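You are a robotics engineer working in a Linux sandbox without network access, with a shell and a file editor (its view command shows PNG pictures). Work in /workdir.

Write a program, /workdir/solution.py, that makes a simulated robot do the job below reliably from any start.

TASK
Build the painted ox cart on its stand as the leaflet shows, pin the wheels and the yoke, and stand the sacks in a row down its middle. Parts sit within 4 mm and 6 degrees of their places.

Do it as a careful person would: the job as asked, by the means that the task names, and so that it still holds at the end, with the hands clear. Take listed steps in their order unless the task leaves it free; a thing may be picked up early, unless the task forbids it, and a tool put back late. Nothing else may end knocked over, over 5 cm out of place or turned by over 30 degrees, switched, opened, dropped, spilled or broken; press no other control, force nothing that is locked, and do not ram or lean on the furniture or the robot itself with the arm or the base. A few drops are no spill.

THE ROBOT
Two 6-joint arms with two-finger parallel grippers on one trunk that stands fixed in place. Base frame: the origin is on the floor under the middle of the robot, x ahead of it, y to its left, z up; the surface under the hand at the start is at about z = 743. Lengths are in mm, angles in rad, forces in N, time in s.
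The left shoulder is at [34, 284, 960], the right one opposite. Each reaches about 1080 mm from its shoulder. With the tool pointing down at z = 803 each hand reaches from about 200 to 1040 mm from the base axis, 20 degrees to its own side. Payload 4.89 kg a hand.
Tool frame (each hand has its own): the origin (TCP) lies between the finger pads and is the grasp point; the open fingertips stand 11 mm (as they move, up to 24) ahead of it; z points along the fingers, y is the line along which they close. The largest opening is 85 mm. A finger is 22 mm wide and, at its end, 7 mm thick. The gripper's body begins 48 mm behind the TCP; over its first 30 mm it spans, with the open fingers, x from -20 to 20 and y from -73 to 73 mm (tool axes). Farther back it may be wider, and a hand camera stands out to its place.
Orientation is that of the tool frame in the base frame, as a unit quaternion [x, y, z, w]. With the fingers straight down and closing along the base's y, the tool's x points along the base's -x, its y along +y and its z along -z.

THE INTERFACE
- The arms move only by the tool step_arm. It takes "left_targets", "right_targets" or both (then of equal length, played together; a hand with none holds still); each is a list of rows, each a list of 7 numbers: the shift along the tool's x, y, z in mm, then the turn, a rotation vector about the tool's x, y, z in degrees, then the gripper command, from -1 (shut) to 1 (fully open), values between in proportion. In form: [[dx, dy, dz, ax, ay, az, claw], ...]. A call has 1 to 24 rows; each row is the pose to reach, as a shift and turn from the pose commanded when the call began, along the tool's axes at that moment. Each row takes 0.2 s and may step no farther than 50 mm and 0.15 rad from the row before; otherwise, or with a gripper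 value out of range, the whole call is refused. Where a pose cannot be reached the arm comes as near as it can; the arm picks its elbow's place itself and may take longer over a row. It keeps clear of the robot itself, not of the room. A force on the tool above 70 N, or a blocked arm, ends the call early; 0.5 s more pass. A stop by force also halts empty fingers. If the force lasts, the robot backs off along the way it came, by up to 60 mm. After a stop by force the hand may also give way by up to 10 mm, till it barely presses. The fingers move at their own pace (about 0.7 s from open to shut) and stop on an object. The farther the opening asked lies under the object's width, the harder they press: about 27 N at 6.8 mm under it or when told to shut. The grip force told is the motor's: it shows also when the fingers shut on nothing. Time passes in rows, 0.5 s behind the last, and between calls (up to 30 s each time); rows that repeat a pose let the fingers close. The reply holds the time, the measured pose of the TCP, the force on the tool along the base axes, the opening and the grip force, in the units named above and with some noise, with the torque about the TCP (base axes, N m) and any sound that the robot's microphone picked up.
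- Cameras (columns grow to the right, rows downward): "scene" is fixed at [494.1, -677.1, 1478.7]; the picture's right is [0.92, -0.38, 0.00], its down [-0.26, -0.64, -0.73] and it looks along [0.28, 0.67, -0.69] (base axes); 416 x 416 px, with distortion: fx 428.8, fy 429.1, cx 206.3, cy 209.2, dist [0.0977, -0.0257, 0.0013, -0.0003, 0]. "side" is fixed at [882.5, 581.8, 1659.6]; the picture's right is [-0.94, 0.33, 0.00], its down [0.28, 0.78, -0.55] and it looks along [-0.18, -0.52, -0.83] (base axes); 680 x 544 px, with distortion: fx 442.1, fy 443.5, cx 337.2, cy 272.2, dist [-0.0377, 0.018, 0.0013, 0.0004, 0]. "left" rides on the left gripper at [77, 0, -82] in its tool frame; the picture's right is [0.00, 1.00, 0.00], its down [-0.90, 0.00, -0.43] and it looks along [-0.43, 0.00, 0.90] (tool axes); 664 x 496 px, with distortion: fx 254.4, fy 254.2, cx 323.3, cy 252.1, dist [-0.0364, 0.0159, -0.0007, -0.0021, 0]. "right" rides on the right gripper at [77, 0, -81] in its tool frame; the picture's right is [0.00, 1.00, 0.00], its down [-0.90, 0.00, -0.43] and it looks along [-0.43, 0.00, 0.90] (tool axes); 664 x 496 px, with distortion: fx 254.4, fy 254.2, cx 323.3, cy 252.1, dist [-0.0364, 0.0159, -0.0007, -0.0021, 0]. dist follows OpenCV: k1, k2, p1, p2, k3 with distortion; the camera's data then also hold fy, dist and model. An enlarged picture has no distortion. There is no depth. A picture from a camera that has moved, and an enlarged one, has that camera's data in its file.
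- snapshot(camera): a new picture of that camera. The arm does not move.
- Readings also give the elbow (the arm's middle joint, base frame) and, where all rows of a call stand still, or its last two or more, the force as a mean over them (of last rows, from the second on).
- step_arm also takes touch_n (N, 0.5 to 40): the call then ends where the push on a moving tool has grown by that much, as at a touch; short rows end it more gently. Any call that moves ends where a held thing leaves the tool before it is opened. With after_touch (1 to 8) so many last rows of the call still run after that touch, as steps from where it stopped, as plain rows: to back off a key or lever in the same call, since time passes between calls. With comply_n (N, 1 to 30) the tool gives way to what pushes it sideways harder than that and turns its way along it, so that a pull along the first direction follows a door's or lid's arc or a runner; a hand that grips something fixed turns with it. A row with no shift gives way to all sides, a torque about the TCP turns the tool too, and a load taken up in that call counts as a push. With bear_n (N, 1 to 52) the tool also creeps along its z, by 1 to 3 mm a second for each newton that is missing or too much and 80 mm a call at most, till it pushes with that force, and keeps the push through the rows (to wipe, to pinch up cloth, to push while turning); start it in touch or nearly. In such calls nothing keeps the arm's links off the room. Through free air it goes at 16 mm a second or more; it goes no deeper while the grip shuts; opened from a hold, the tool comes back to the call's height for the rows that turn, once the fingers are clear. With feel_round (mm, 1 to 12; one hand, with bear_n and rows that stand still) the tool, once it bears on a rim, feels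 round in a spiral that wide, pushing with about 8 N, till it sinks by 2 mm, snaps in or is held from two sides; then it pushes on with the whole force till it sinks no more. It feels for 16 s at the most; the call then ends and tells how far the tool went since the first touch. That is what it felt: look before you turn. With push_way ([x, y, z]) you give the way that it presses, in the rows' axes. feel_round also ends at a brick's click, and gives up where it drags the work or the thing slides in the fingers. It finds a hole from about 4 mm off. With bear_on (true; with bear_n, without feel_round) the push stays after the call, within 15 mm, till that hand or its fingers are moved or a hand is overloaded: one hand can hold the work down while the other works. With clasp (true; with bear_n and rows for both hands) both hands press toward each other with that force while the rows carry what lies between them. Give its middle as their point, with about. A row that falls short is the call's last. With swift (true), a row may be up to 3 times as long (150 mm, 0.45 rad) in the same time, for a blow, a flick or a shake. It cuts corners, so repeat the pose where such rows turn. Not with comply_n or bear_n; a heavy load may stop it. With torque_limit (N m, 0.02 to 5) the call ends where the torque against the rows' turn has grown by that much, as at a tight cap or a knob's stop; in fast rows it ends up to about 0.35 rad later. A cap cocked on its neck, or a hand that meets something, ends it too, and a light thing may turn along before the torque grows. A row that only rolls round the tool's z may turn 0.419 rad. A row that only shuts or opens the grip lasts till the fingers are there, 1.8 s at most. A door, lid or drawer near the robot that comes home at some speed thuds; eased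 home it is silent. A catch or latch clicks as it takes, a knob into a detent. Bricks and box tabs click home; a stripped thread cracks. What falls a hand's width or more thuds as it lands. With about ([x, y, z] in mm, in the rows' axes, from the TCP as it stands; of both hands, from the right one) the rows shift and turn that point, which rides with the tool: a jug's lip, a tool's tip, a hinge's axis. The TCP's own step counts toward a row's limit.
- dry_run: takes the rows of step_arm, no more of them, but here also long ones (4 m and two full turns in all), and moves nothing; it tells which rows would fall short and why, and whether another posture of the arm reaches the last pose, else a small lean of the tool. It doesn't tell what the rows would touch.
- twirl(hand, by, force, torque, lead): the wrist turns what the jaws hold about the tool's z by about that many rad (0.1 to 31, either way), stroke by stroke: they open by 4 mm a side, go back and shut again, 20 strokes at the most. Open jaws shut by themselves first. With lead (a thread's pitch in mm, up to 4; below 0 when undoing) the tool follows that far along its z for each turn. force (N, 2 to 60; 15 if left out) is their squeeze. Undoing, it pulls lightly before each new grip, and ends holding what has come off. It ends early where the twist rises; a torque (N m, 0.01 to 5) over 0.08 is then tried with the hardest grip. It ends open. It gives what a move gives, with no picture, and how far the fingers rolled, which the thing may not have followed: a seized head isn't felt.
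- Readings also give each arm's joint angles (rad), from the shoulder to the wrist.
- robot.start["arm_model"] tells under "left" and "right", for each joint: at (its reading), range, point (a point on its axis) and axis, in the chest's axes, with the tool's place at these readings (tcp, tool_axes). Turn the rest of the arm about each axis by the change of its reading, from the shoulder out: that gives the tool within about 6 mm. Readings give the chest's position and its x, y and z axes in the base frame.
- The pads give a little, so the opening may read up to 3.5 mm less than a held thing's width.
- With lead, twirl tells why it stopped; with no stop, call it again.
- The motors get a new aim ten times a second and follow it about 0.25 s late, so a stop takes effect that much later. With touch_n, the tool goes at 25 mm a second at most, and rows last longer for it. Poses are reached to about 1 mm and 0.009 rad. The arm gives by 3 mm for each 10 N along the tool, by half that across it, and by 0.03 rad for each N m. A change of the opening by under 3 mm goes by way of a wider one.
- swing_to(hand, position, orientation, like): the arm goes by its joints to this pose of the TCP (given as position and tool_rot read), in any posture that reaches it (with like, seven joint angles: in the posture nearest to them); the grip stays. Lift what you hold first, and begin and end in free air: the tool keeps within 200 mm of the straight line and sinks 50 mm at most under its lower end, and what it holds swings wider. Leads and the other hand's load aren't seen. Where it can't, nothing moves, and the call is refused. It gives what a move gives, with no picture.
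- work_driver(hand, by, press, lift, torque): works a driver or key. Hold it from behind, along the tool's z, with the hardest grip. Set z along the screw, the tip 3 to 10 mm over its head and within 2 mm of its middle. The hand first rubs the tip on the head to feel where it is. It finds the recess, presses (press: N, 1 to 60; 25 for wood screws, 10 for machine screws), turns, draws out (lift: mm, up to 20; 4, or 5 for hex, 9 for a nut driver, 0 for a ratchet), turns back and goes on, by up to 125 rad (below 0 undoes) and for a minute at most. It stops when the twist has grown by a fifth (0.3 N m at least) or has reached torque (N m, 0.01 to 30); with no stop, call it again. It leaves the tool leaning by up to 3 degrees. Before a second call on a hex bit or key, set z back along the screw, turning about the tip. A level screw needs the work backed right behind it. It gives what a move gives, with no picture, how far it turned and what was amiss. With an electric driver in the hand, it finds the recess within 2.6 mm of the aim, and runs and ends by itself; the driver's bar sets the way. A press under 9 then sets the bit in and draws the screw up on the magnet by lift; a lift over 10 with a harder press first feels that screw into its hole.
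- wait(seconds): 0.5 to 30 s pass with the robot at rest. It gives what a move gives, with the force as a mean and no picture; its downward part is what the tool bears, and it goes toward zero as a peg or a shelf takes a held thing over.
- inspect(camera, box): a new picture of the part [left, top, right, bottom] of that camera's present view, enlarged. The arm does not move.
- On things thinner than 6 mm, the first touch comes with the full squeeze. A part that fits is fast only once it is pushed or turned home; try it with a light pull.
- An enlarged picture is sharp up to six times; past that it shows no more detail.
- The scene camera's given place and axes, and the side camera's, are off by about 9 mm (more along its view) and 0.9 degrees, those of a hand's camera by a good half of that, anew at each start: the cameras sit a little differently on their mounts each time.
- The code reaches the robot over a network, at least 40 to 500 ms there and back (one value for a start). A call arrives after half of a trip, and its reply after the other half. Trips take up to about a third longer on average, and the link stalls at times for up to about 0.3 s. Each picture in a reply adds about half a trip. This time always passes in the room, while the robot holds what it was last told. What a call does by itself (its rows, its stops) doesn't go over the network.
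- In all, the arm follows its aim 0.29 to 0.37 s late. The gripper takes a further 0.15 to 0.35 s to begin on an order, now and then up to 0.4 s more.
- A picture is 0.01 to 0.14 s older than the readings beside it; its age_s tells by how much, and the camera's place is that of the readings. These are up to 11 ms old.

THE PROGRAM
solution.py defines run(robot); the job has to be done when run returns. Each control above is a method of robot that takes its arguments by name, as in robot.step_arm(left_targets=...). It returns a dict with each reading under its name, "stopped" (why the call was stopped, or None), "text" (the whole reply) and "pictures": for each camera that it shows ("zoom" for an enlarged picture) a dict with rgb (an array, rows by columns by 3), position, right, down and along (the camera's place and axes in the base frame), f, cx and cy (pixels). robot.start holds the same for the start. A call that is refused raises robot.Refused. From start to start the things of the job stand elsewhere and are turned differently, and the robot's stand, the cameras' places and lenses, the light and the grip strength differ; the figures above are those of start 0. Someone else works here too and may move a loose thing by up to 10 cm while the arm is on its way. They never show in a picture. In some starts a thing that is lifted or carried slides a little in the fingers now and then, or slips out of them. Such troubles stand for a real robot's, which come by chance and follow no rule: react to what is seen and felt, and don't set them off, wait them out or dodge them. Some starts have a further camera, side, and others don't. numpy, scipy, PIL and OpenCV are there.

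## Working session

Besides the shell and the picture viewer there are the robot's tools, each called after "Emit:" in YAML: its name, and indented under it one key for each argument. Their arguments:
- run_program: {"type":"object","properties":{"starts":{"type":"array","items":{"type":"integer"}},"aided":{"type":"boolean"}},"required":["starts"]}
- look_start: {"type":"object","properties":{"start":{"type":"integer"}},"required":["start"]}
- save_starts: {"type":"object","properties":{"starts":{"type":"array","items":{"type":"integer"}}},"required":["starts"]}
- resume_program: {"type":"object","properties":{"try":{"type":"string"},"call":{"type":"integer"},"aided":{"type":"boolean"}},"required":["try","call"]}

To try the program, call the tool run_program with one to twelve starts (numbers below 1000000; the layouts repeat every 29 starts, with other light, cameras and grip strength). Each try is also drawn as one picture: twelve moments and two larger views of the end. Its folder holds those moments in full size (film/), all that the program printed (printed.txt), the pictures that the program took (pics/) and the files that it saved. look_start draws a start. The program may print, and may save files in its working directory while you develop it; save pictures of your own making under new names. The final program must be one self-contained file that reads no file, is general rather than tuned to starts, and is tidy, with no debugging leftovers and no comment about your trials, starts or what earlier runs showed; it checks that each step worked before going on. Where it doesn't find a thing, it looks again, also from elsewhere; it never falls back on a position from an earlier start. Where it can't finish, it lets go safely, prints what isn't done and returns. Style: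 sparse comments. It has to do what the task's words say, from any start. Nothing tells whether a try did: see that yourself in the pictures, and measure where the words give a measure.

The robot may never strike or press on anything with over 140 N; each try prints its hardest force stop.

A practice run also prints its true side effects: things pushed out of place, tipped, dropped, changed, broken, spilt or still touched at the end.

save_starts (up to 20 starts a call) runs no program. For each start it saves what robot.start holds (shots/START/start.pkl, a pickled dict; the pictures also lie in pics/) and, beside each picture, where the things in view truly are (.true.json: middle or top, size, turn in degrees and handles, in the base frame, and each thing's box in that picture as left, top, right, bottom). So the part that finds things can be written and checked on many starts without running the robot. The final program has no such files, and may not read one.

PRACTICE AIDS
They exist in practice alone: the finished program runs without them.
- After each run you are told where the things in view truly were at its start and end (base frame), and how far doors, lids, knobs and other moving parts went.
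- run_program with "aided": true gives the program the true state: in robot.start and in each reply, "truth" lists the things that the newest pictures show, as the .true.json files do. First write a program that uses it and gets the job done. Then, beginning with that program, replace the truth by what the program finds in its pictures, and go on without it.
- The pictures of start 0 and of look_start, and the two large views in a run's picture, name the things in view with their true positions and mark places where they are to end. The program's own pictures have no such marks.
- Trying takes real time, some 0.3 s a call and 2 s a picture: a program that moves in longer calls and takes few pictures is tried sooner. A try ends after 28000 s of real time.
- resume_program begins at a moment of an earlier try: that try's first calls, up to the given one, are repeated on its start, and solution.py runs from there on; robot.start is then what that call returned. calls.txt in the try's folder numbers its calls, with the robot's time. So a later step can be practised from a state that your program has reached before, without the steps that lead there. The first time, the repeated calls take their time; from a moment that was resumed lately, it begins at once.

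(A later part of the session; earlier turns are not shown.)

```bash
cd /workdir && cat src/i_build.py
```

```text
# ---------------------------------------------------------------- handling the parts

IN_HAND = (3, 0.8, 3, 1.2, 5, 1.2)
IN_SLOT = (0.7, 0.7, 0.2, 1, 1, 2)
ON_TABLE = (4, 4, 0.3, 0.5, 0.5, 6)
IN_SEAT = (0.3, 0.3, 0.1, 0.4, 0.4, 1.5)
LEANING = (2, 2, 0.7, 1.5, 1.5, 3)
ANY_WAY = (3, 3, 3, 4, 4, 4)
SEEN = 0.42


def spun_like(kind, T, model):
    """T, turned as the kind allows to be most like the model."""
    if not kind.round:
        return min((T @ S for S in kind.same), key=lambda option: apart(option, model)[1])
    R = T[:3, :3].T @ model[:3, :3]
    return T @ turn('z', np.degrees(np.arctan2(R[1, 0] - R[0, 1], R[0, 0] + R[1, 1])))


def spins(part):
    """The part's pose, and those that differ from it by a stake's grooves alone."""
    return [part.local @ spin for spin in turns(4 if part.kind is STAKE else 1)]


def bounds(thing):
    return apply(thing.at, thing.kind.corners)


def lies_flat(part):
    return any(angle(part.at[2, :3], rest[2, :3]) < 4 for rest in part.kind.rests) or part.kind.round and abs(part.at[2, 2]) < 0.07


def pad_middle(arm):
    return (finger_reach(arm.grasp.width) - 8) * UP


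def mouths(seat):
    """Where the part's feet enter its seat."""
    out, travel = way_out(seat)
    return apply(seat.at, seat.kind.feet) + out * travel


def rims(seat):
    ring = np.c_[circle(12, 6), np.full(6, 2.0)] @ seat.at[:3, :3].T
    return (mouths(seat)[:, None] + ring).reshape(-1, 3)


class Hands(Cell):
    """Takes parts and puts them into their seats."""

    def __init__(self, robot):
        super().__init__(robot)
        self.doubts = []

    def seat_of(self, part):
        """The seat in which the part sits, if any."""
        for seat in self.seats:
            if seat.kind is part.kind and part.parent is self.stand:
                off, turned = part.kind.apart(part.at, seat.at)
                if off < 3.2 and turned < (12 if part.kind is PIN else 5):
                    return seat
        return None

    def doubt(self, thing, why):
        if thing not in self.doubts:
            self.doubts.append(thing)
        return Mishap(why)

    def best_fit(self, part, starts, measure):
        """Measures the part from each of these poses on, and leaves it as it fits best; the first is favoured."""
        tried = []
        for part.local in starts:
            tried.append((measure(), part.local))
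        note('  fits', [t[0] for t in tried]) if len(tried) > 1 else 0  #dev
        support, part.local = tried[np.argmax([support + 0.04 * (k == 0) for k, (support, _) in enumerate(tried)])]
        return support

    def sight(self, arm, part):
        """Measures a part that lies before the open hand."""
        views, holder = [self.look(arm, bounds(part), 25)], part.parent
        before, start = part.at, part.local
        if holder:
            self.fit(views, [holder, *self.riders(holder)], [holder.play((3, 3, 0.01, 0.01, 0.01, 1))], (6, 3, 1.5))
        spread = SLIDING if part is self.stand else IN_SLOT if holder else ON_TABLE if lies_flat(part) else LEANING
        measure = lambda: self.fit(views, [part], [part.play(spread)], FINE[1:] if holder else (6, *FINE))[0]
        support = self.best_fit(part, spins(part), measure)
        if holder and support < 0.7:
            foot = pose(apply(start, part.kind.centre) * (1, 1, 0) - way_out(part)[1] * UP)
            leans = [foot @ turn(axis, lean) @ inv(foot) @ start for axis in 'xy' for lean in (3, -3)]
            support = self.best_fit(part, [start, *leans], measure)
        note('sight', part.kind.name, support, untwist(inv(before) @ part.at))  #dev
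        if support < SEEN - 0.035 * self.variety:
            part.local = start
            raise self.doubt(part, f'the {part.kind.name} is not where it was')
        if part.kind.apart(before, part.at)[1] > 25:
            raise self.doubt(part, f'the {part.kind.name} is turned another way')

    def find_in_hand(self, arm, views, watchers):
        """Measures how the held part lies in the fingers, between which it may have slid or turned."""
        part, pads = arm.held, pose(pad_middle(arm))
        slid = itertools.product(((0, 0), (0, 8), (8, 0), (-8, 0)), (0, 15, -15, 35, -35))
        starts = [pads @ shift(x, 0, z) @ turn('y', a) @ inv(pads) @ arm.hold for (x, z), a in slid]
        twins = [arm.hold @ twin for twin in part.kind.twins]
        tried = []
        for part.local in starts + [T for T in twins if depth_in(part.kind.blocks, apply(inv(T), pads[None, :3, 3]))[0] < 5]:
            unknowns = [part.play(IN_HAND, apply(inv(part.local), pads[:3, 3]))] + [each.play() for each in watchers[1:]]
            support, = self.fit(views, [part], unknowns, (7, *FINE))
            tried.append((support + 0.08 * (not tried), part.local))
            if tried[0][0] > 0.76:
                break
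        support, local = max(tried, key=by_cost)
        note('in hand', len(tried), support, untwist(local @ arm.grasp.settled))  #dev
        part.local = spun_like(part.kind, local, arm.hold) if support > SEEN else arm.hold
        return support > SEEN

    def keep_hold(self, arm):
        """Takes the measured lie of the held part as the one to go by, if it has slid; true if so."""
        slid = np.any(np.array(arm.held.kind.apart(arm.hold, arm.held.local)) > (2.5, 4))
        if slid:
            arm.hold = arm.held.local
        return slid

    def come_to(self, part, arm, grasp, stance):
        """Brings the open hand before a part that lies, and gives the pose in which to grip it."""
        seat = part.at @ stance.spin
        grip = seat @ grasp.T
        self.make_way(arm, [grip, grip @ shift(z=-BACK), arm.raised(grip, 60)])
        arm.opening = min(grasp.span + 2 * stance.gap, OPEN)
        self.go(arm, grip @ shift(z=-BACK))
        self.sight(arm, part)
        return spun_like(part.kind, part.at, seat) @ grasp.T

    def seize(self, part, arm, grasp, grip):
        """Closes the open hand on a part."""
        opening = arm.opening
        try:
            arm.line(grip @ shift(z=-48))
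            if arm.run([grip @ shift(z=-d) for d in (42, 36, 30, 24, 18, 13, 9, 6, 4, 2, 1, 0)], comply_n=30, touch_n=5):
                note('touch on the way in', untwist(inv(grip) @ arm.at), arm.force)  #dev
                if apart(arm.at, grip)[0] > 3:
                    raise self.doubt(part, f'the hand met something on its way to the {part.kind.name}')
                arm.line(moved(arm.at, 1.5 * UP))
            arm.grip(0)
            note('grip', arm.width, untwist(inv(grip) @ arm.at), arm.force)  #dev
            if not max(grasp.width - (5 if grasp.mounts else 10), 1.5) < arm.width < grasp.span + 2.5:
                raise self.doubt(part, f'the grip on the {part.kind.name} is wrong')
        except Mishap:
            self.missed[arm, grasp] += 1
            self.release(arm, opening)
            raise

    def release(self, arm, opening):
        arm.grip(min(opening, OPEN))
        arm.line(arm.at @ shift(z=-BACK))

    def pick(self, part, plan):
        arm, grasp = plan.arm, plan.grasp
        grip = self.come_to(part, arm, grasp, plan.take)
        self.seize(part, arm, grasp, grip)
        out, travel = way_out(part)
        hover = moved(arm.at, out * (travel + HOVER))
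        way = [hover, moved(hover, plan.aside)] if plan.aside.any() else [hover]
        lie, low = (part.local, part.parent), lowest(carry(part.at, part.kind.balls))
        arm.take_up(part, grasp, grip)
        sag = max(low - lowest(carry(part.at, part.kind.balls)), 0)
        if any(arm.line(T, 5, touch_n=15) for T in way) or arm.line(arm.raised(way[-1], RISE + sag), touch_n=15):
            (part.local, part.parent), arm.held = lie, None
            self.missed[arm, grasp] += 1
            arm.line(grip, 5, touch_n=5)
            self.release(arm, grasp.span + 2 * plan.take.gap)
            raise self.doubt(part, f'the {part.kind.name} is stuck')

    def drag(self, part, arm, touch, way):
        """Draws a part along its support, with the shut fingertips pressed on it."""
        above = moved(touch, 8 * UP)
        self.make_way(arm, [touch, moved(touch, way), above @ shift(z=-BACK)])
        arm.opening = 0
        self.go(arm, above @ shift(z=-BACK))
        self.doubts.append(part)
        try:
            if not arm.line(above, 5, touch_n=4):
                arm.line(moved(touch, -6 * UP), 1.5, touch_n=2)
                start = arm.at
                arm.line(moved(start, way), 4, bear_n=4, push_way=[float(k) for k in -start[2, :3]])
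                note('drag', way, (arm.at - start)[:3, 3], arm.force)  #dev
                part.hand_to(None)
                part.local = moved(part.local, way)
        finally:
            arm.line(moved(arm.at, (above - arm.at)[2, 3] * UP))
            self.release(arm, 0)

    def hand_over(self, giver, meeting):
        """Passes the held part to the other hand."""
        part, taker, grasp = giver.held, self.other(giver), meeting.grasp
        goal = meeting.place @ inv(part.local)
        self.make_way(giver, [goal])
        self.go(giver, goal)
        taker.opening = min(grasp.span + 2 * GAPS[0], OPEN)
        self.go(taker, part.at @ meeting.stance.spin @ grasp.T @ shift(z=-BACK))
        if not self.find_in_hand(giver, [self.look(arm, bounds(part), 25) for arm in (giver, taker)], [giver, taker]):
            raise Mishap(f'the {part.kind.name} is not seen in the hand')
        self.keep_hold(giver)
        grip = part.at @ meeting.stance.spin @ grasp.T
        if hands_gap(giver.at, giver.grasp.span, grip, grasp.span) < 2.5 or any(taker.joints(T) is None for T in approach(grip)):
            raise Mishap(f'the {part.kind.name} has turned in the hand')
        self.seize(part, taker, grasp, grip)
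        giver.held = None
        taker.take_up(part, grasp, grip)
        self.release(giver, giver.grasp.span + 2 * GAPS[0])
        self.park(giver)

    def guides(self, seat):
        """The parts on the cart that take the feet of the part for this seat, with their own seats."""
        return [(t, self.seat_of(t)) for t in self.riders(seat.parent)
                if self.seat_of(t) and depth_in(t.blocks(), mouths(seat)).min() < 1]

    def walls(self, seat):
        """The parts that hide the cart's bed round this seat, and so have to tell where the cart is."""
        return [t for t in self.riders(seat.parent) if seat.kind is SACK and t.kind in (STAKE, GATE, SIDE)]

    def gauge(self, arm, seat, watchers, reaches=FINE):
        """Measures the held part against its seat, in the pictures of these arms."""
        part, stand = arm.held, self.stand
        P = np.concatenate([bounds(part), rims(seat)])
        guides, walls = [guide for guide, _ in self.guides(seat)], self.walls(seat)
        views = [self.look(each, P, 55 if walls else 14) for each in watchers]
        before = {thing: thing.local for thing in [stand, *guides]}

        def measure():
            for thing, local in before.items():
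                thing.local = local
            unknowns = [part.play(IN_HAND, apply(inv(part.local), pad_middle(arm))), stand.play(SLIDING, apply(inv(stand.at), P.mean(0)))]
            unknowns += [each.play() for each in watchers] + [guide.play(IN_SEAT, np.zeros(3)) for guide in guides]
            return self.fit(views, [part, stand, *guides, *walls], unknowns, reaches)

        part.local = arm.hold
        support = measure()
        if support[0] < 0.68 and len(views) > 1:
            self.find_in_hand(arm, views, watchers)
            support = measure()
        part.local = spun_like(part.kind, part.local, arm.hold)
        note('gauge', len(views), support, 'in hand', untwist(part.local @ arm.grasp.T), 'holder', untwist(inv(before[stand]) @ stand.local)[[0, 1, 5]])  #dev
        if np.mean(sorted(support[1:])[-3:]) < SEEN:
            stand.local, part.local = before[stand], arm.hold
            raise self.doubt(stand, 'the stand is not where it was')
        if support[0] < SEEN:
            part.local = arm.hold
            raise Mishap(f'the {part.kind.name} is not seen in the hand')
        return self.keep_hold(arm)

    def entry(self, seat):
        """The seat's pose, shifted as its guides are."""
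        P, local = mouths(seat), []
        for guide, place in self.guides(seat):
            p = P[depth_in(guide.blocks(), P).argmin()]
            q = apply(guide.at @ inv(spun_like(guide.kind, place.at, guide.at)), p)
            local.append(apply(inv(seat.at), [p, q]))
        if not local:
            return seat.at
        p, q = np.array(local).swapaxes(0, 1)
        slope = np.diff(q[:, 1] - p[:, 1])[0] / np.diff(p[:, 0])[0] if len(p) == 2 else 0
        return seat.at @ shift(*(q - p).mean(0)[:2]) @ turn('z', np.degrees(slope))

    def hold_stance(self, arm, seat):
        stance = Planner(self, arm.held).put(arm, arm.present_grasp(), seat)
        if not np.isfinite(stance.cost):
            raise Mishap(f'the {seat.kind.name} cannot be put there as it is held')
        return stance

    def watch(self, arm, seat, path):
        """Brings the other arm to where it sees what this one's own camera can't tell."""
        P = rims(seat)
        eyes = [(path[1] @ NOMINAL_MOUNT)[:3, 3]]
        if len(seat.kind.feet) > 1:
            eyes = [P.mean(0) + 200 * seat.at[:3, k] for k in (0, 0, 2)]
        watcher = self.view_from([self.other(arm)], P, without=[arm.held], beside=path, across=eyes)
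        return [watcher] if watcher else []

    def lay(self, arm, spot):
        """Sets the held part down on the table, by feel."""
        part, stance = arm.held, self.hold_stance(arm, spot)
        goal = spot.at @ stance.spin @ inv(part.local)
        above = arm.raised(goal, RISE + part.kind.radius / 2)
        self.make_way(arm, [above, goal, goal @ shift(z=-BACK)])
        self.go(arm, above)
        if not arm.line(moved(goal, 10 * UP), 5, touch_n=4):
            arm.line(moved(goal, -3 * UP), 2, touch_n=4)
        self.let_loose(arm, arm.grasp.span + 2 * stance.gap)
        part.local = spot.at @ stance.spin

    def let_loose(self, arm, opening):
        part, arm.held = arm.held, None
        part.hand_to(None)
        self.doubts.append(part)
        self.release(arm, opening)

    def mount(self, arm, seat):
        """Slides the held part into its seat and lets go."""
        part = arm.held
        out, travel = way_out(seat)
        aim = lambda height, probe=SAME: moved(self.entry(seat), out * height) @ probe @ stance.spin @ inv(part.local)
        for _ in range(3):
            stance = self.hold_stance(arm, seat)
            path = [arm.raised(aim(travel + HOVER), RISE), aim(travel + HOVER), aim(0), aim(0) @ shift(z=-BACK)]
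            self.make_way(arm, path)
            self.go(arm, path[0])
            watchers = [arm] + self.watch(arm, seat, path)
            if not self.gauge(arm, seat, watchers, (7, *FINE)):
                break
        try:
            self.insert(arm, seat, aim, stance.drop, watchers)
        except Mishap:
            if arm.width > 2:
                height = (arm.at - aim(0))[:3, 3] @ out
                arm.line(moved(arm.at, out * max(travel + HOVER - height, 0)))
                arm.line(arm.raised(arm.at, RISE))
            raise
        arm.held = None
        part.local, part.parent = seat.local @ stance.spin, self.stand
        self.release(arm, arm.grasp.span + 2 * stance.gap)
        self.confirm(part, seat, watchers)

    def insert(self, arm, seat, aim, drop, watchers):
        part = arm.held
        out, travel = way_out(seat)
        lever, end = 2 * np.abs(part.kind.feet[:, 0]).max(), drop or -1.2
        left = lambda: (arm.at - aim(0))[:3, 3] @ out
        if arm.line(aim(travel + HOVER), 5, touch_n=5):
            raise Mishap(f'the {part.kind.name} met something on its way')
        for attempt in range(9):
            probe = SAME
            if attempt in (0, 1, 5):
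                self.gauge(arm, seat, watchers)
            else:
                x, a, b = self.chance.normal(size=3) * (0.35 + 0.05 * attempt)
                probe = shift(x, (a + b) / 2 if lever else a) @ turn('z', np.degrees((a - b) / lever) if lever else 0)
            hover = aim(travel + HOVER, probe)
            arm.line(hover, 3)
            arm.settle(hover, apply(part.local, part.kind.feet.mean(0)))
            start = arm.at
            off = untwist(inv(hover @ part.local) @ start @ part.local)  #dev
            slow = np.arange(travel + HOVER - 1, max(travel - 5, end), -1.0)
            heights = [*slow, *np.linspace(slow[-1], end, int((slow[-1] - end) / 4) + 2)[1:]]
            touched = arm.run([moved(start, out * (h - travel - HOVER)) for h in heights], comply_n=30, touch_n=4)
            note('insert', attempt, 'off', off, 'short', left(), touched, 'then', untwist(inv(aim(left()) @ part.local) @ part.at), arm.force)  #dev
            for _ in range(2):
                if left() > drop + 1.5 and (not touched or left() < travel - 6):
                    touched = arm.line(moved(arm.at, out * (end - left())), 2, touch_n=4, comply_n=2 if touched else 30)
                    note('push', left(), touched, arm.force)  #dev
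            if left() < drop + 1.5:
                return
            arm.line(moved(arm.at, out * (travel + HOVER - left())), 5)
        raise Mishap(f'the {part.kind.name} does not go in')

    def confirm(self, part, seat, watchers):
        """Looks whether the part has stayed where it was put."""
        stand, walls = self.stand, self.walls(seat)
        views = [self.look(each, bounds(part), 55 if walls else 22) for each in watchers]
        unknowns = [part.play(ANY_WAY), stand.play(SLIDING, apply(inv(stand.at), part.centre))]
        support = self.fit(views, [part, stand, *walls], unknowns + [each.play() for each in watchers])
        if part.kind is STAKE:
            self.best_fit(part, spins(part), lambda: self.fit(views, [part], [part.play(IN_SEAT)], FINE[1:])[0])
        part.local = spun_like(part.kind, part.local, seat.local)
        note('confirm', support, untwist(inv(spun_like(part.kind, seat.local, part.local)) @ part.local))  #dev
        if min(support[0], max(support[1:])) < SEEN or not self.seat_of(part):
            raise self.doubt(part, f'the {part.kind.name} does not sit right')
```

```bash
cd /workdir && cat src/j_run.py; cat devlog.py
```

```text
# ---------------------------------------------------------------- the job

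class Builder(Hands):

    def __init__(self, robot):
        super().__init__(robot)
        self.steps, self.sweeps, self.in_vain, self.drawn = [], 1, 0, np.zeros(3)

    def loose(self, kind):
        return [t for t in self.things if t.kind is kind and not self.seat_of(t)]

    def open_seats(self, seats):
        taken = [self.seat_of(t) for t in self.things]
        return [seat for seat in seats if seat not in taken]

    def views_round(self, centre, reach, earlier=()):
        """Three pictures of the flat tops round a point, mainly of what the earlier ones don't show twice."""
        low, high = np.maximum(centre - reach, WORK_LOW), np.minimum(centre + reach, WORK_HIGH)
        P = fill([block(low[0], high[0], low[1], high[1], TABLE, TABLE)], reach / 7)
        P = np.array([(*p[:2], level + 6) for p in P for level in self.levels(p)])
        P = P[depth_in(self.blocks(), P) > 0]
        solids = [(t.kind.mesh, t.at) for t in self.things]
        hidden = sum((view.sees(P, solids) for view in earlier), np.zeros(len(P))) < 2
        return self.views_of(P[hidden] if hidden.any() else P, 3, 30, ranges=(300, 380), steep=35 if earlier else 50)

    def next_sweep(self):
        self.sweeps += 1
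        return self.sweep(self.sweeps)

    def refind_holder(self, holder):
        """Finds the stand or a rack anew, with what it bears."""
        group = [holder, *self.riders(holder)]
        middle = apply(holder.at, holder.kind.mesh.middle)
        for wide in (False, True):
            views = self.next_sweep() if wide else self.views_round(middle, 180)
            start = holder.local
            self.fit(views, group, [holder.play((8, 8, 0.01, 0.01, 0.01, 3))], COARSE[1:])
            if self.fit(views, group, [holder.play(SLIDING)], (4, 2, 1.5))[0] > 0.55:
                return
            holder.local = start
            members = [(t.kind, t.local) for t in group]
            everything, self.things = self.things, [t for t in self.things if t not in group]
            found = self.find_large(views, members, holder.centre - (150, 150, 20), holder.centre + (150, 150, 20))
            self.things = everything
            if found:
                holder.local = found[0].local
                if self.fit(views, group, [holder.play(SLIDING)], (4, 2, 1.5))[0] > 0.55:
                    return
                holder.local = start
        raise self.doubt(holder, f'the {holder.kind.name} is not found')

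    def lodge(self, part):
        """Enters a part that was found, with the stand or a rack if it sticks in a seat or slot."""
        self.things.append(part)
        for home in self.homes(part.kind):
            out, travel = way_out(home)
            off = part.centre - home.centre
            if np.linalg.norm(np.cross(off, out)) < 8 and -4 < off @ out < travel and angle(part.at[:3, 2], home.at[:3, 2]) < 15:
                part.hand_to(home.parent)

    def look_closely(self, guess):
        """Finds a part at or near the pose of guess, or gives None."""
        kind, views, reach = guess.kind, [], 30 + guess.kind.radius / 3
        for count in (2, 1):
            views = self.views_of(bounds(guess), count, 35, earlier=views)
            found = self.search(kind, views, guess.centre - reach, guess.centre + reach, guess=guess)
            note('close', kind.name, len(views), [(t.centre, t.at[:3, 2], kind.apart(t.at, guess.at)) for t in found])  #dev
            if found and np.all(np.array(kind.apart(found[0].at, guess.at)) < (6, 12)):
                break
        return found[0] if found else None

    def look_for(self, kind, centre):
        """Looks for a part round a point, and then all over the table."""
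        centre, views, checked = np.clip(centre, WORK_LOW, WORK_HIGH), [], []
        for reach in (180, 240, np.inf):
            views += self.views_round(centre, reach, views) if np.isfinite(reach) else self.next_sweep()
            margin = np.array([reach + 40, reach + 40, np.inf])
            low, high = np.maximum(WORK_LOW - (60, 0, 0), centre - margin), np.minimum(WORK_HIGH + (100, 0, 160), centre + margin)
            for guess in self.search(kind, views, low, high, 2, 0.25):
                if all(np.linalg.norm(guess.centre - p) > 15 for p in checked):
                    checked.append(guess.centre)
                    found = self.look_closely(guess)
                    if found:
                        return found
        self.in_vain += 1
        return None

    def examine(self, part):
        """Makes sure where a part is."""
        if part.parent is not None:
            self.refind_holder(part.parent)
            views, start = self.views_of(bounds(part), 2, 22, [part]), part.local
            support = self.best_fit(part, spins(part), lambda: self.fit(views, [part], [part.play(ANY_WAY)], (6, *FINE))[0])
            note('examine', part.kind.name, support, untwist(inv(start) @ part.local))  #dev
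            if support > SEEN + 0.1:
                part.hand_to(None)
                self.things.remove(part)
                return self.lodge(part)
            part.local = start
        self.things.remove(part)
        found = self.look_closely(part) or self.look_for(part.kind, part.centre)
        note('looked for', part.kind.name, found and (found.centre, found.at[:3, 2], found.centre - part.centre))  #dev
        if found:
            self.lodge(found)

    def find_fallen(self, arm):
        """Looks for what has slipped out of the hand, and whether it has upset anything on the cart."""
        part, arm.held = arm.held, None
        self.things.remove(part)
        arm.grip(40)
        centre = part.centre
        found = self.look_for(part.kind, centre)
        note('fallen', part.kind.name, centre, found and (found.centre, found.at[:3, 2], found.at[:3, 0]))  #dev
        if found:
            self.lodge(found)
        if depth_in(self.stand.blocks()[:2], (centre * (1, 1, 0) + self.stand.centre * UP)[None])[0] < part.kind.radius + 20:
            self.review()

    def clear_doubts(self):
        for arm in self.arms:
            if arm.held:
                arm.grip(0)
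                if arm.width < 2:
                    self.find_fallen(arm)
            if arm.bumped:
                arm.bumped = False
                self.doubts += [t for t in self.things if t.kind in (STAND, RACK)]
            if arm.held and self.doubts and self.doubts != [arm.held]:
                self.park(arm)
        while self.doubts:
            thing = self.doubts.pop()
            if thing.kind in (STAND, RACK):
                self.refind_holder(thing)
            elif thing in self.things and thing.parent not in self.arms:
                self.examine(thing)

    def slide_stand(self, way):
        """Draws the stand along the table by its tongue."""
        stand, room = self.stand, self.room()
        ends = [Thing(STAND, moved(stand.at, d)) for d in (0 * way, way)]
        options = []
        for arm, grasp in itertools.product(self.arms, STAND.grasps):
            here = best_stance(arm, room, grasp.T, grasp.span, ends[0])
            there = best_stance(arm, self.room(without=[stand, *self.riders(stand)]), grasp.T, grasp.span, ends[1])
            options.append((grasp.cost + here.cost + there.cost, arm, grasp, here))
        cost, arm, grasp, stance = min(options, key=by_cost)
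        if not np.isfinite(cost):
            raise Mishap('the stand cannot be taken hold of')
        self.seize(stand, arm, grasp, self.come_to(stand, arm, grasp, stance))
        start = arm.at
        try:
            arm.line(moved(start, way), 2, touch_n=25)
            note('slid', untwist(inv(start) @ arm.at), arm.force)  #dev
        finally:
            gone = (arm.at - start)[:3, 3] * (1, 1, 0)
            stand.local, self.drawn = moved(stand.local, gone), self.drawn + gone
            self.doubts.append(stand)
            self.release(arm, grasp.span + 2 * stance.gap)

    def way_nearer(self, parts, seat, cost):
        """The least shift of the stand that makes the seat easy to reach, or None."""
        stand, home = self.stand, self.stand.local
        others = [b for t in self.things if stand not in (t, t.parent) for b in t.blocks()]
        plate = fill(stand.blocks()[2:3], 7)
        tight = min(depth_in(others, plate).min() - 0.5, 5)
        best = (cost - 1.5, None)
        for far, side in itertools.product((15, 25, 35, 44, 60, 80), (0, 25, -25)):
            way = -far * turn('z', side)[:3, 0]
            if all(depth_in(others, plate + k * way).min() > tight for k in (0.25, 0.5, 0.75, 1)):
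                stand.local = moved(home, way)
                cost = min(Planner(self, part).move(part, seat).cost for part in parts)
                best = min(best, (cost + far / 25 + 3 * (far > 45), way), key=by_cost)
        stand.local = home
        return best[1]

    def let_go(self, arm):
        """Lowers the held part onto a free place by feel, however it lies in the hand."""
        for p, yaw in itertools.product(Planner(self, arm.held).places, (0, 90, -90)):
            stops = self.way_to(arm, tool_down(p + 200 * UP, yaw))
            if stops:
                arm.follow(stops)
                arm.line(moved(arm.at, -175 * UP), 5, touch_n=4)
                return self.let_loose(arm, arm.width + 25)
        raise Mishap(f'there is no place to set the {arm.held.kind.name} down')

    def carry_on(self, arm, seat):
        """Does the next thing with a held part; after repeated troubles it is grasped anew."""
        arm.troubles += 1
        step = NO_STEP
        if arm.held.kind is seat.kind and arm.troubles < 5:
            step = Planner(self, arm.held).onward(arm, arm.present_grasp(), seat, mount=arm.troubles < 3)
        note('onward', arm.name, arm.troubles, step.cost, step.seat and step.seat.centre, step.meeting and step.meeting.place[:3, 3])  #dev
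        if step.meeting:
            self.hand_over(arm, step.meeting)
        elif step.seat is seat:
            self.mount(arm, seat)
        elif step.seat:
            self.lay(arm, step.seat)
        else:
            self.let_go(arm)

    def fetch(self, seat):
        """Picks up a part for the seat, and mounts it if that can be done in one grasp."""
        kind, parts = seat.kind, self.loose(seat.kind)
        if not parts:
            found = self.look_for(kind, self.stand.centre)
            if found is None:
                raise Mishap(f'no {kind.name} is found')
            return self.lodge(found)
        seats = [seat] + [other for other in self.open_seats(self.seats) if other.kind is kind and other is not seat]
        planners = [Planner(self, part) for part in parts]
        planner = share_out(planners, seats)
        plan = planner.move(planner.part, seat)
        if kind in (GATE, SIDE) and plan.cost > 5 and planner.part.parent and not self.drawn.any():
            way = self.way_nearer(parts, seat, plan.cost)
            note('draw nearer', plan.cost, way)  #dev
            if way is not None:
                return self.slide_stand(way)
        if plan.cost > 13:
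            for other in [planner] + planners:
                detour = other.detour(seat, 2 * plan.cost)
                if detour.arm:
                    planner, plan = other, detour
                    break
        part = planner.part
        awkward = sum(self.missed.values()) > 2 and part.parent is None
        if plan.arm is None and not awkward:
            plan = planner.rescue()
        if plan.arm is None or awkward:
            self.missed.clear()
            dragging = planner.dragging()
            if dragging is None:
                raise self.doubt(part, f'no way is found to bring a {kind.name} to its place')
            return self.drag(part, *dragging)
        note('==', kind.name, plan.arm.name, plan.cost, plan.direct, part.centre, '->', seat.centre, 'z', (part.at @ plan.take.spin @ plan.grasp.T)[:3, 2], plan.take.gap, kind.grasps.index(plan.grasp) if plan.grasp in kind.grasps else plan.aside)  #dev
        self.pick(part, plan)
        if plan.direct:
            plan.arm.troubles += 1
            self.mount(plan.arm, seat)

    def fill(self, seat):
        fails = self.in_vain = 0
        self.missed.clear()
        for _ in range(26):
            self.variety = min(1.5 * fails, 4)
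            try:
                self.clear_doubts()
                if not self.open_seats([seat]) or fails > 10 or self.in_vain > 2:
                    break
                holder = next((arm for arm in self.arms if arm.held), None)
                self.carry_on(holder, seat) if holder else self.fetch(seat)
            except Mishap as mishap:
                print(f'Trying again: {mishap}.')
                note('mishap')  #dev
                fails += 1
        return not self.open_seats([seat])

    def review(self):
        """Looks the cart over from all sides, and doubts what doesn't seem to sit right."""
        if not self.riders(self.stand):
            return
        P = np.concatenate([bounds(t) for t in self.riders(self.stand)])
        views = self.views_of(P, 4, 10, self.riders(self.stand), (280, 350))
        self.fit(views, [self.stand], [self.stand.play(SLIDING)], (4, 2, 1))
        for part in self.riders(self.stand):
            start = part.local
            support, = self.fit(views, [part], [part.play((1.5, 1.5, 1.5, 2, 2, 2))], (3, 1.5, 1))
            note('review', part.kind.name, support, untwist(inv(start) @ part.local))  #dev
            if support < SEEN or not self.seat_of(part):
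                self.doubts.append(part)
            part.local = start

    def build(self):
        self.survey()
        if self.unseen:
            raise Mishap('the stand, the racks or the leaflet are not found')
        note('survey', [(t.kind.name, t.centre) for t in self.things if t.parent is None])  #dev
        for name, kind, places in leaflet_steps():
            seats = sorted((Thing(kind, T, self.stand) for T in places), key=lambda seat: -seat.centre[0])
            self.steps += [(name, seat) for seat in seats]
        self.seats = [seat for _, seat in self.steps]
        self.doubts = self.loose(PIN)
        for _ in range(3):
            for seat in self.seats:
                if not self.fill(seat):
                    return
                if np.linalg.norm(self.drawn) > 46 and seat.kind is SIDE:
                    self.slide_stand(-self.drawn)
            self.review()
            self.clear_doubts()
            if not self.open_seats(self.seats):
                return

    def finish(self):
        for arm in self.arms:
            try:
                if arm.held and arm.width > 2:
                    self.let_go(arm)
            except Mishap as mishap:
                print(f'Trouble: {mishap}.')
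        for arm in self.arms + self.arms[:1]:
            self.park(arm)


def run(robot):
    builder = Builder(robot)
    try:
        builder.build()
    except (Mishap, robot.Refused) as trouble:
        print(f'Stopped: {trouble}.')
    builder.finish()
    undone = [name for name, seat in builder.steps if builder.open_seats([seat])]
    if undone or not builder.steps:
        print('Not done:', ', '.join(undone) or 'the whole cart')
    else:
        print('The cart is built, pinned and loaded.')
import pickle as _pk,time as _time
_T0=_time.time()
_LOG=[None]
def _fmt(x):
    if isinstance(x,(float,np.floating)): return f'{x:.2f}'.rstrip('0').rstrip('.') if abs(x)<30 else f'{x:.0f}'
    if isinstance(x,(list,tuple,np.ndarray)): return '['+' '.join(map(_fmt,x))+']'
    return str(x)
def note(*a):
    L=_LOG[0];line=f'{L.n} {L.t:.0f}s '+' '.join(map(_fmt,a))
    if L.notes: L.notes.write(line+'\n');L.notes.flush()
    else: print(line)
class _Log:
    def __init__(s,robot):
        s.r=robot;s.Refused=robot.Refused;s.start=robot.start;s.k=0;s.truth={};s.f=open('replies00.pkl','wb');s.notes=open('notes.txt','w');s.put('start',{},robot.start);s.n=0;s.t=0
    def put(s,name,kw,r):
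        r=dict(r);r['pictures']={k:{a:(cv2.imencode('.png',b)[1] if a=='rgb' else b) for a,b in p.items()} for k,p in (r.get('pictures') or {}).items()}
        _pk.dump((name,kw,r),s.f);s.f.flush()
        if s.f.tell()>20e6: s.f.close();s.k+=1;s.f=open(f'replies{s.k:02d}.pkl','wb')
    def __getattr__(s,name):
        def call(**kw):
            if s.t>2300: note('TIME CAP');print('TIME CAP');raise SystemExit
            r=getattr(s.r,name)(**kw);s.n+=1;s.t=r.get('time',s.t);s.put(name,kw,r)
            if r.get('pictures') and r.get('truth'):
                new=r['truth']['things'] if isinstance(r['truth'],dict) else r['truth'];s.truth={k:t for k,t in s.truth.items() if k[0]>s.n-16};s.truth.update({(s.n,i):t for i,t in enumerate(new)})
            if r.get('stopped') and 'as much as was asked' not in r['stopped']: note('STOP',r['stopped'])
            return r
        return call
_run=run
def run(robot):
    _LOG[0]=_Log(robot)
    try: _run(_LOG[0])
    except SystemExit: pass
    note('END real',int(_time.time()-_T0),'cpu',int(_time.process_time()))
_search=Cell.search
_NAMES={'stake':'stake','gate':'gate','side':'cart side','wheel':'wheel','pin':'pin','yoke':'yoke','sack':'sack'}
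def _s(self,kind,views,low,high,count=1,least=.55,guess=None):
    L=_LOG[0];r=_search(self,kind,views,low,high,count,least,guess)
    if L.notes and L.n>60:
        tr=[t for t in L.truth.values() if _NAMES[kind.name] in t['name']]
        D=dict(kind=kind.name,low=low,high=high,count=count,least=least,guess=guess and guess.at,found=[t.at for t in r],truth=tr,seats=[(s.kind.name,s.local) for s in self.seats],
          things=[(t.kind.name,t.at,t.parent in self.arms) for t in self.things],
          views=[dict(rgb=cv2.imencode('.png',v.rgb.astype(np.uint8))[1],f=v.f,centre=v.centre,size=v.size,pose=v.pose,white=v.camera.white,blockers=[(m.__dict__,T) for m,T in v.blockers],arm=[a.name for a in self.arms if a.camera is v.camera][0]) for v in views])
        _pk.dump(D,open(f'search_{L.n:04d}.pkl','wb'))
        for t in r[:1]:
            if tr:
                c=apply(t.at,kind.mesh.middle);b=min(tr,key=lambda u:np.linalg.norm(u['centre']-c));note('  truth',b['centre'],b['yaw'],b['tilt'],'off',c-b['centre'],'tilt',angle(t.at[:3,2],UP))
    return r
Cell.search=_s
```

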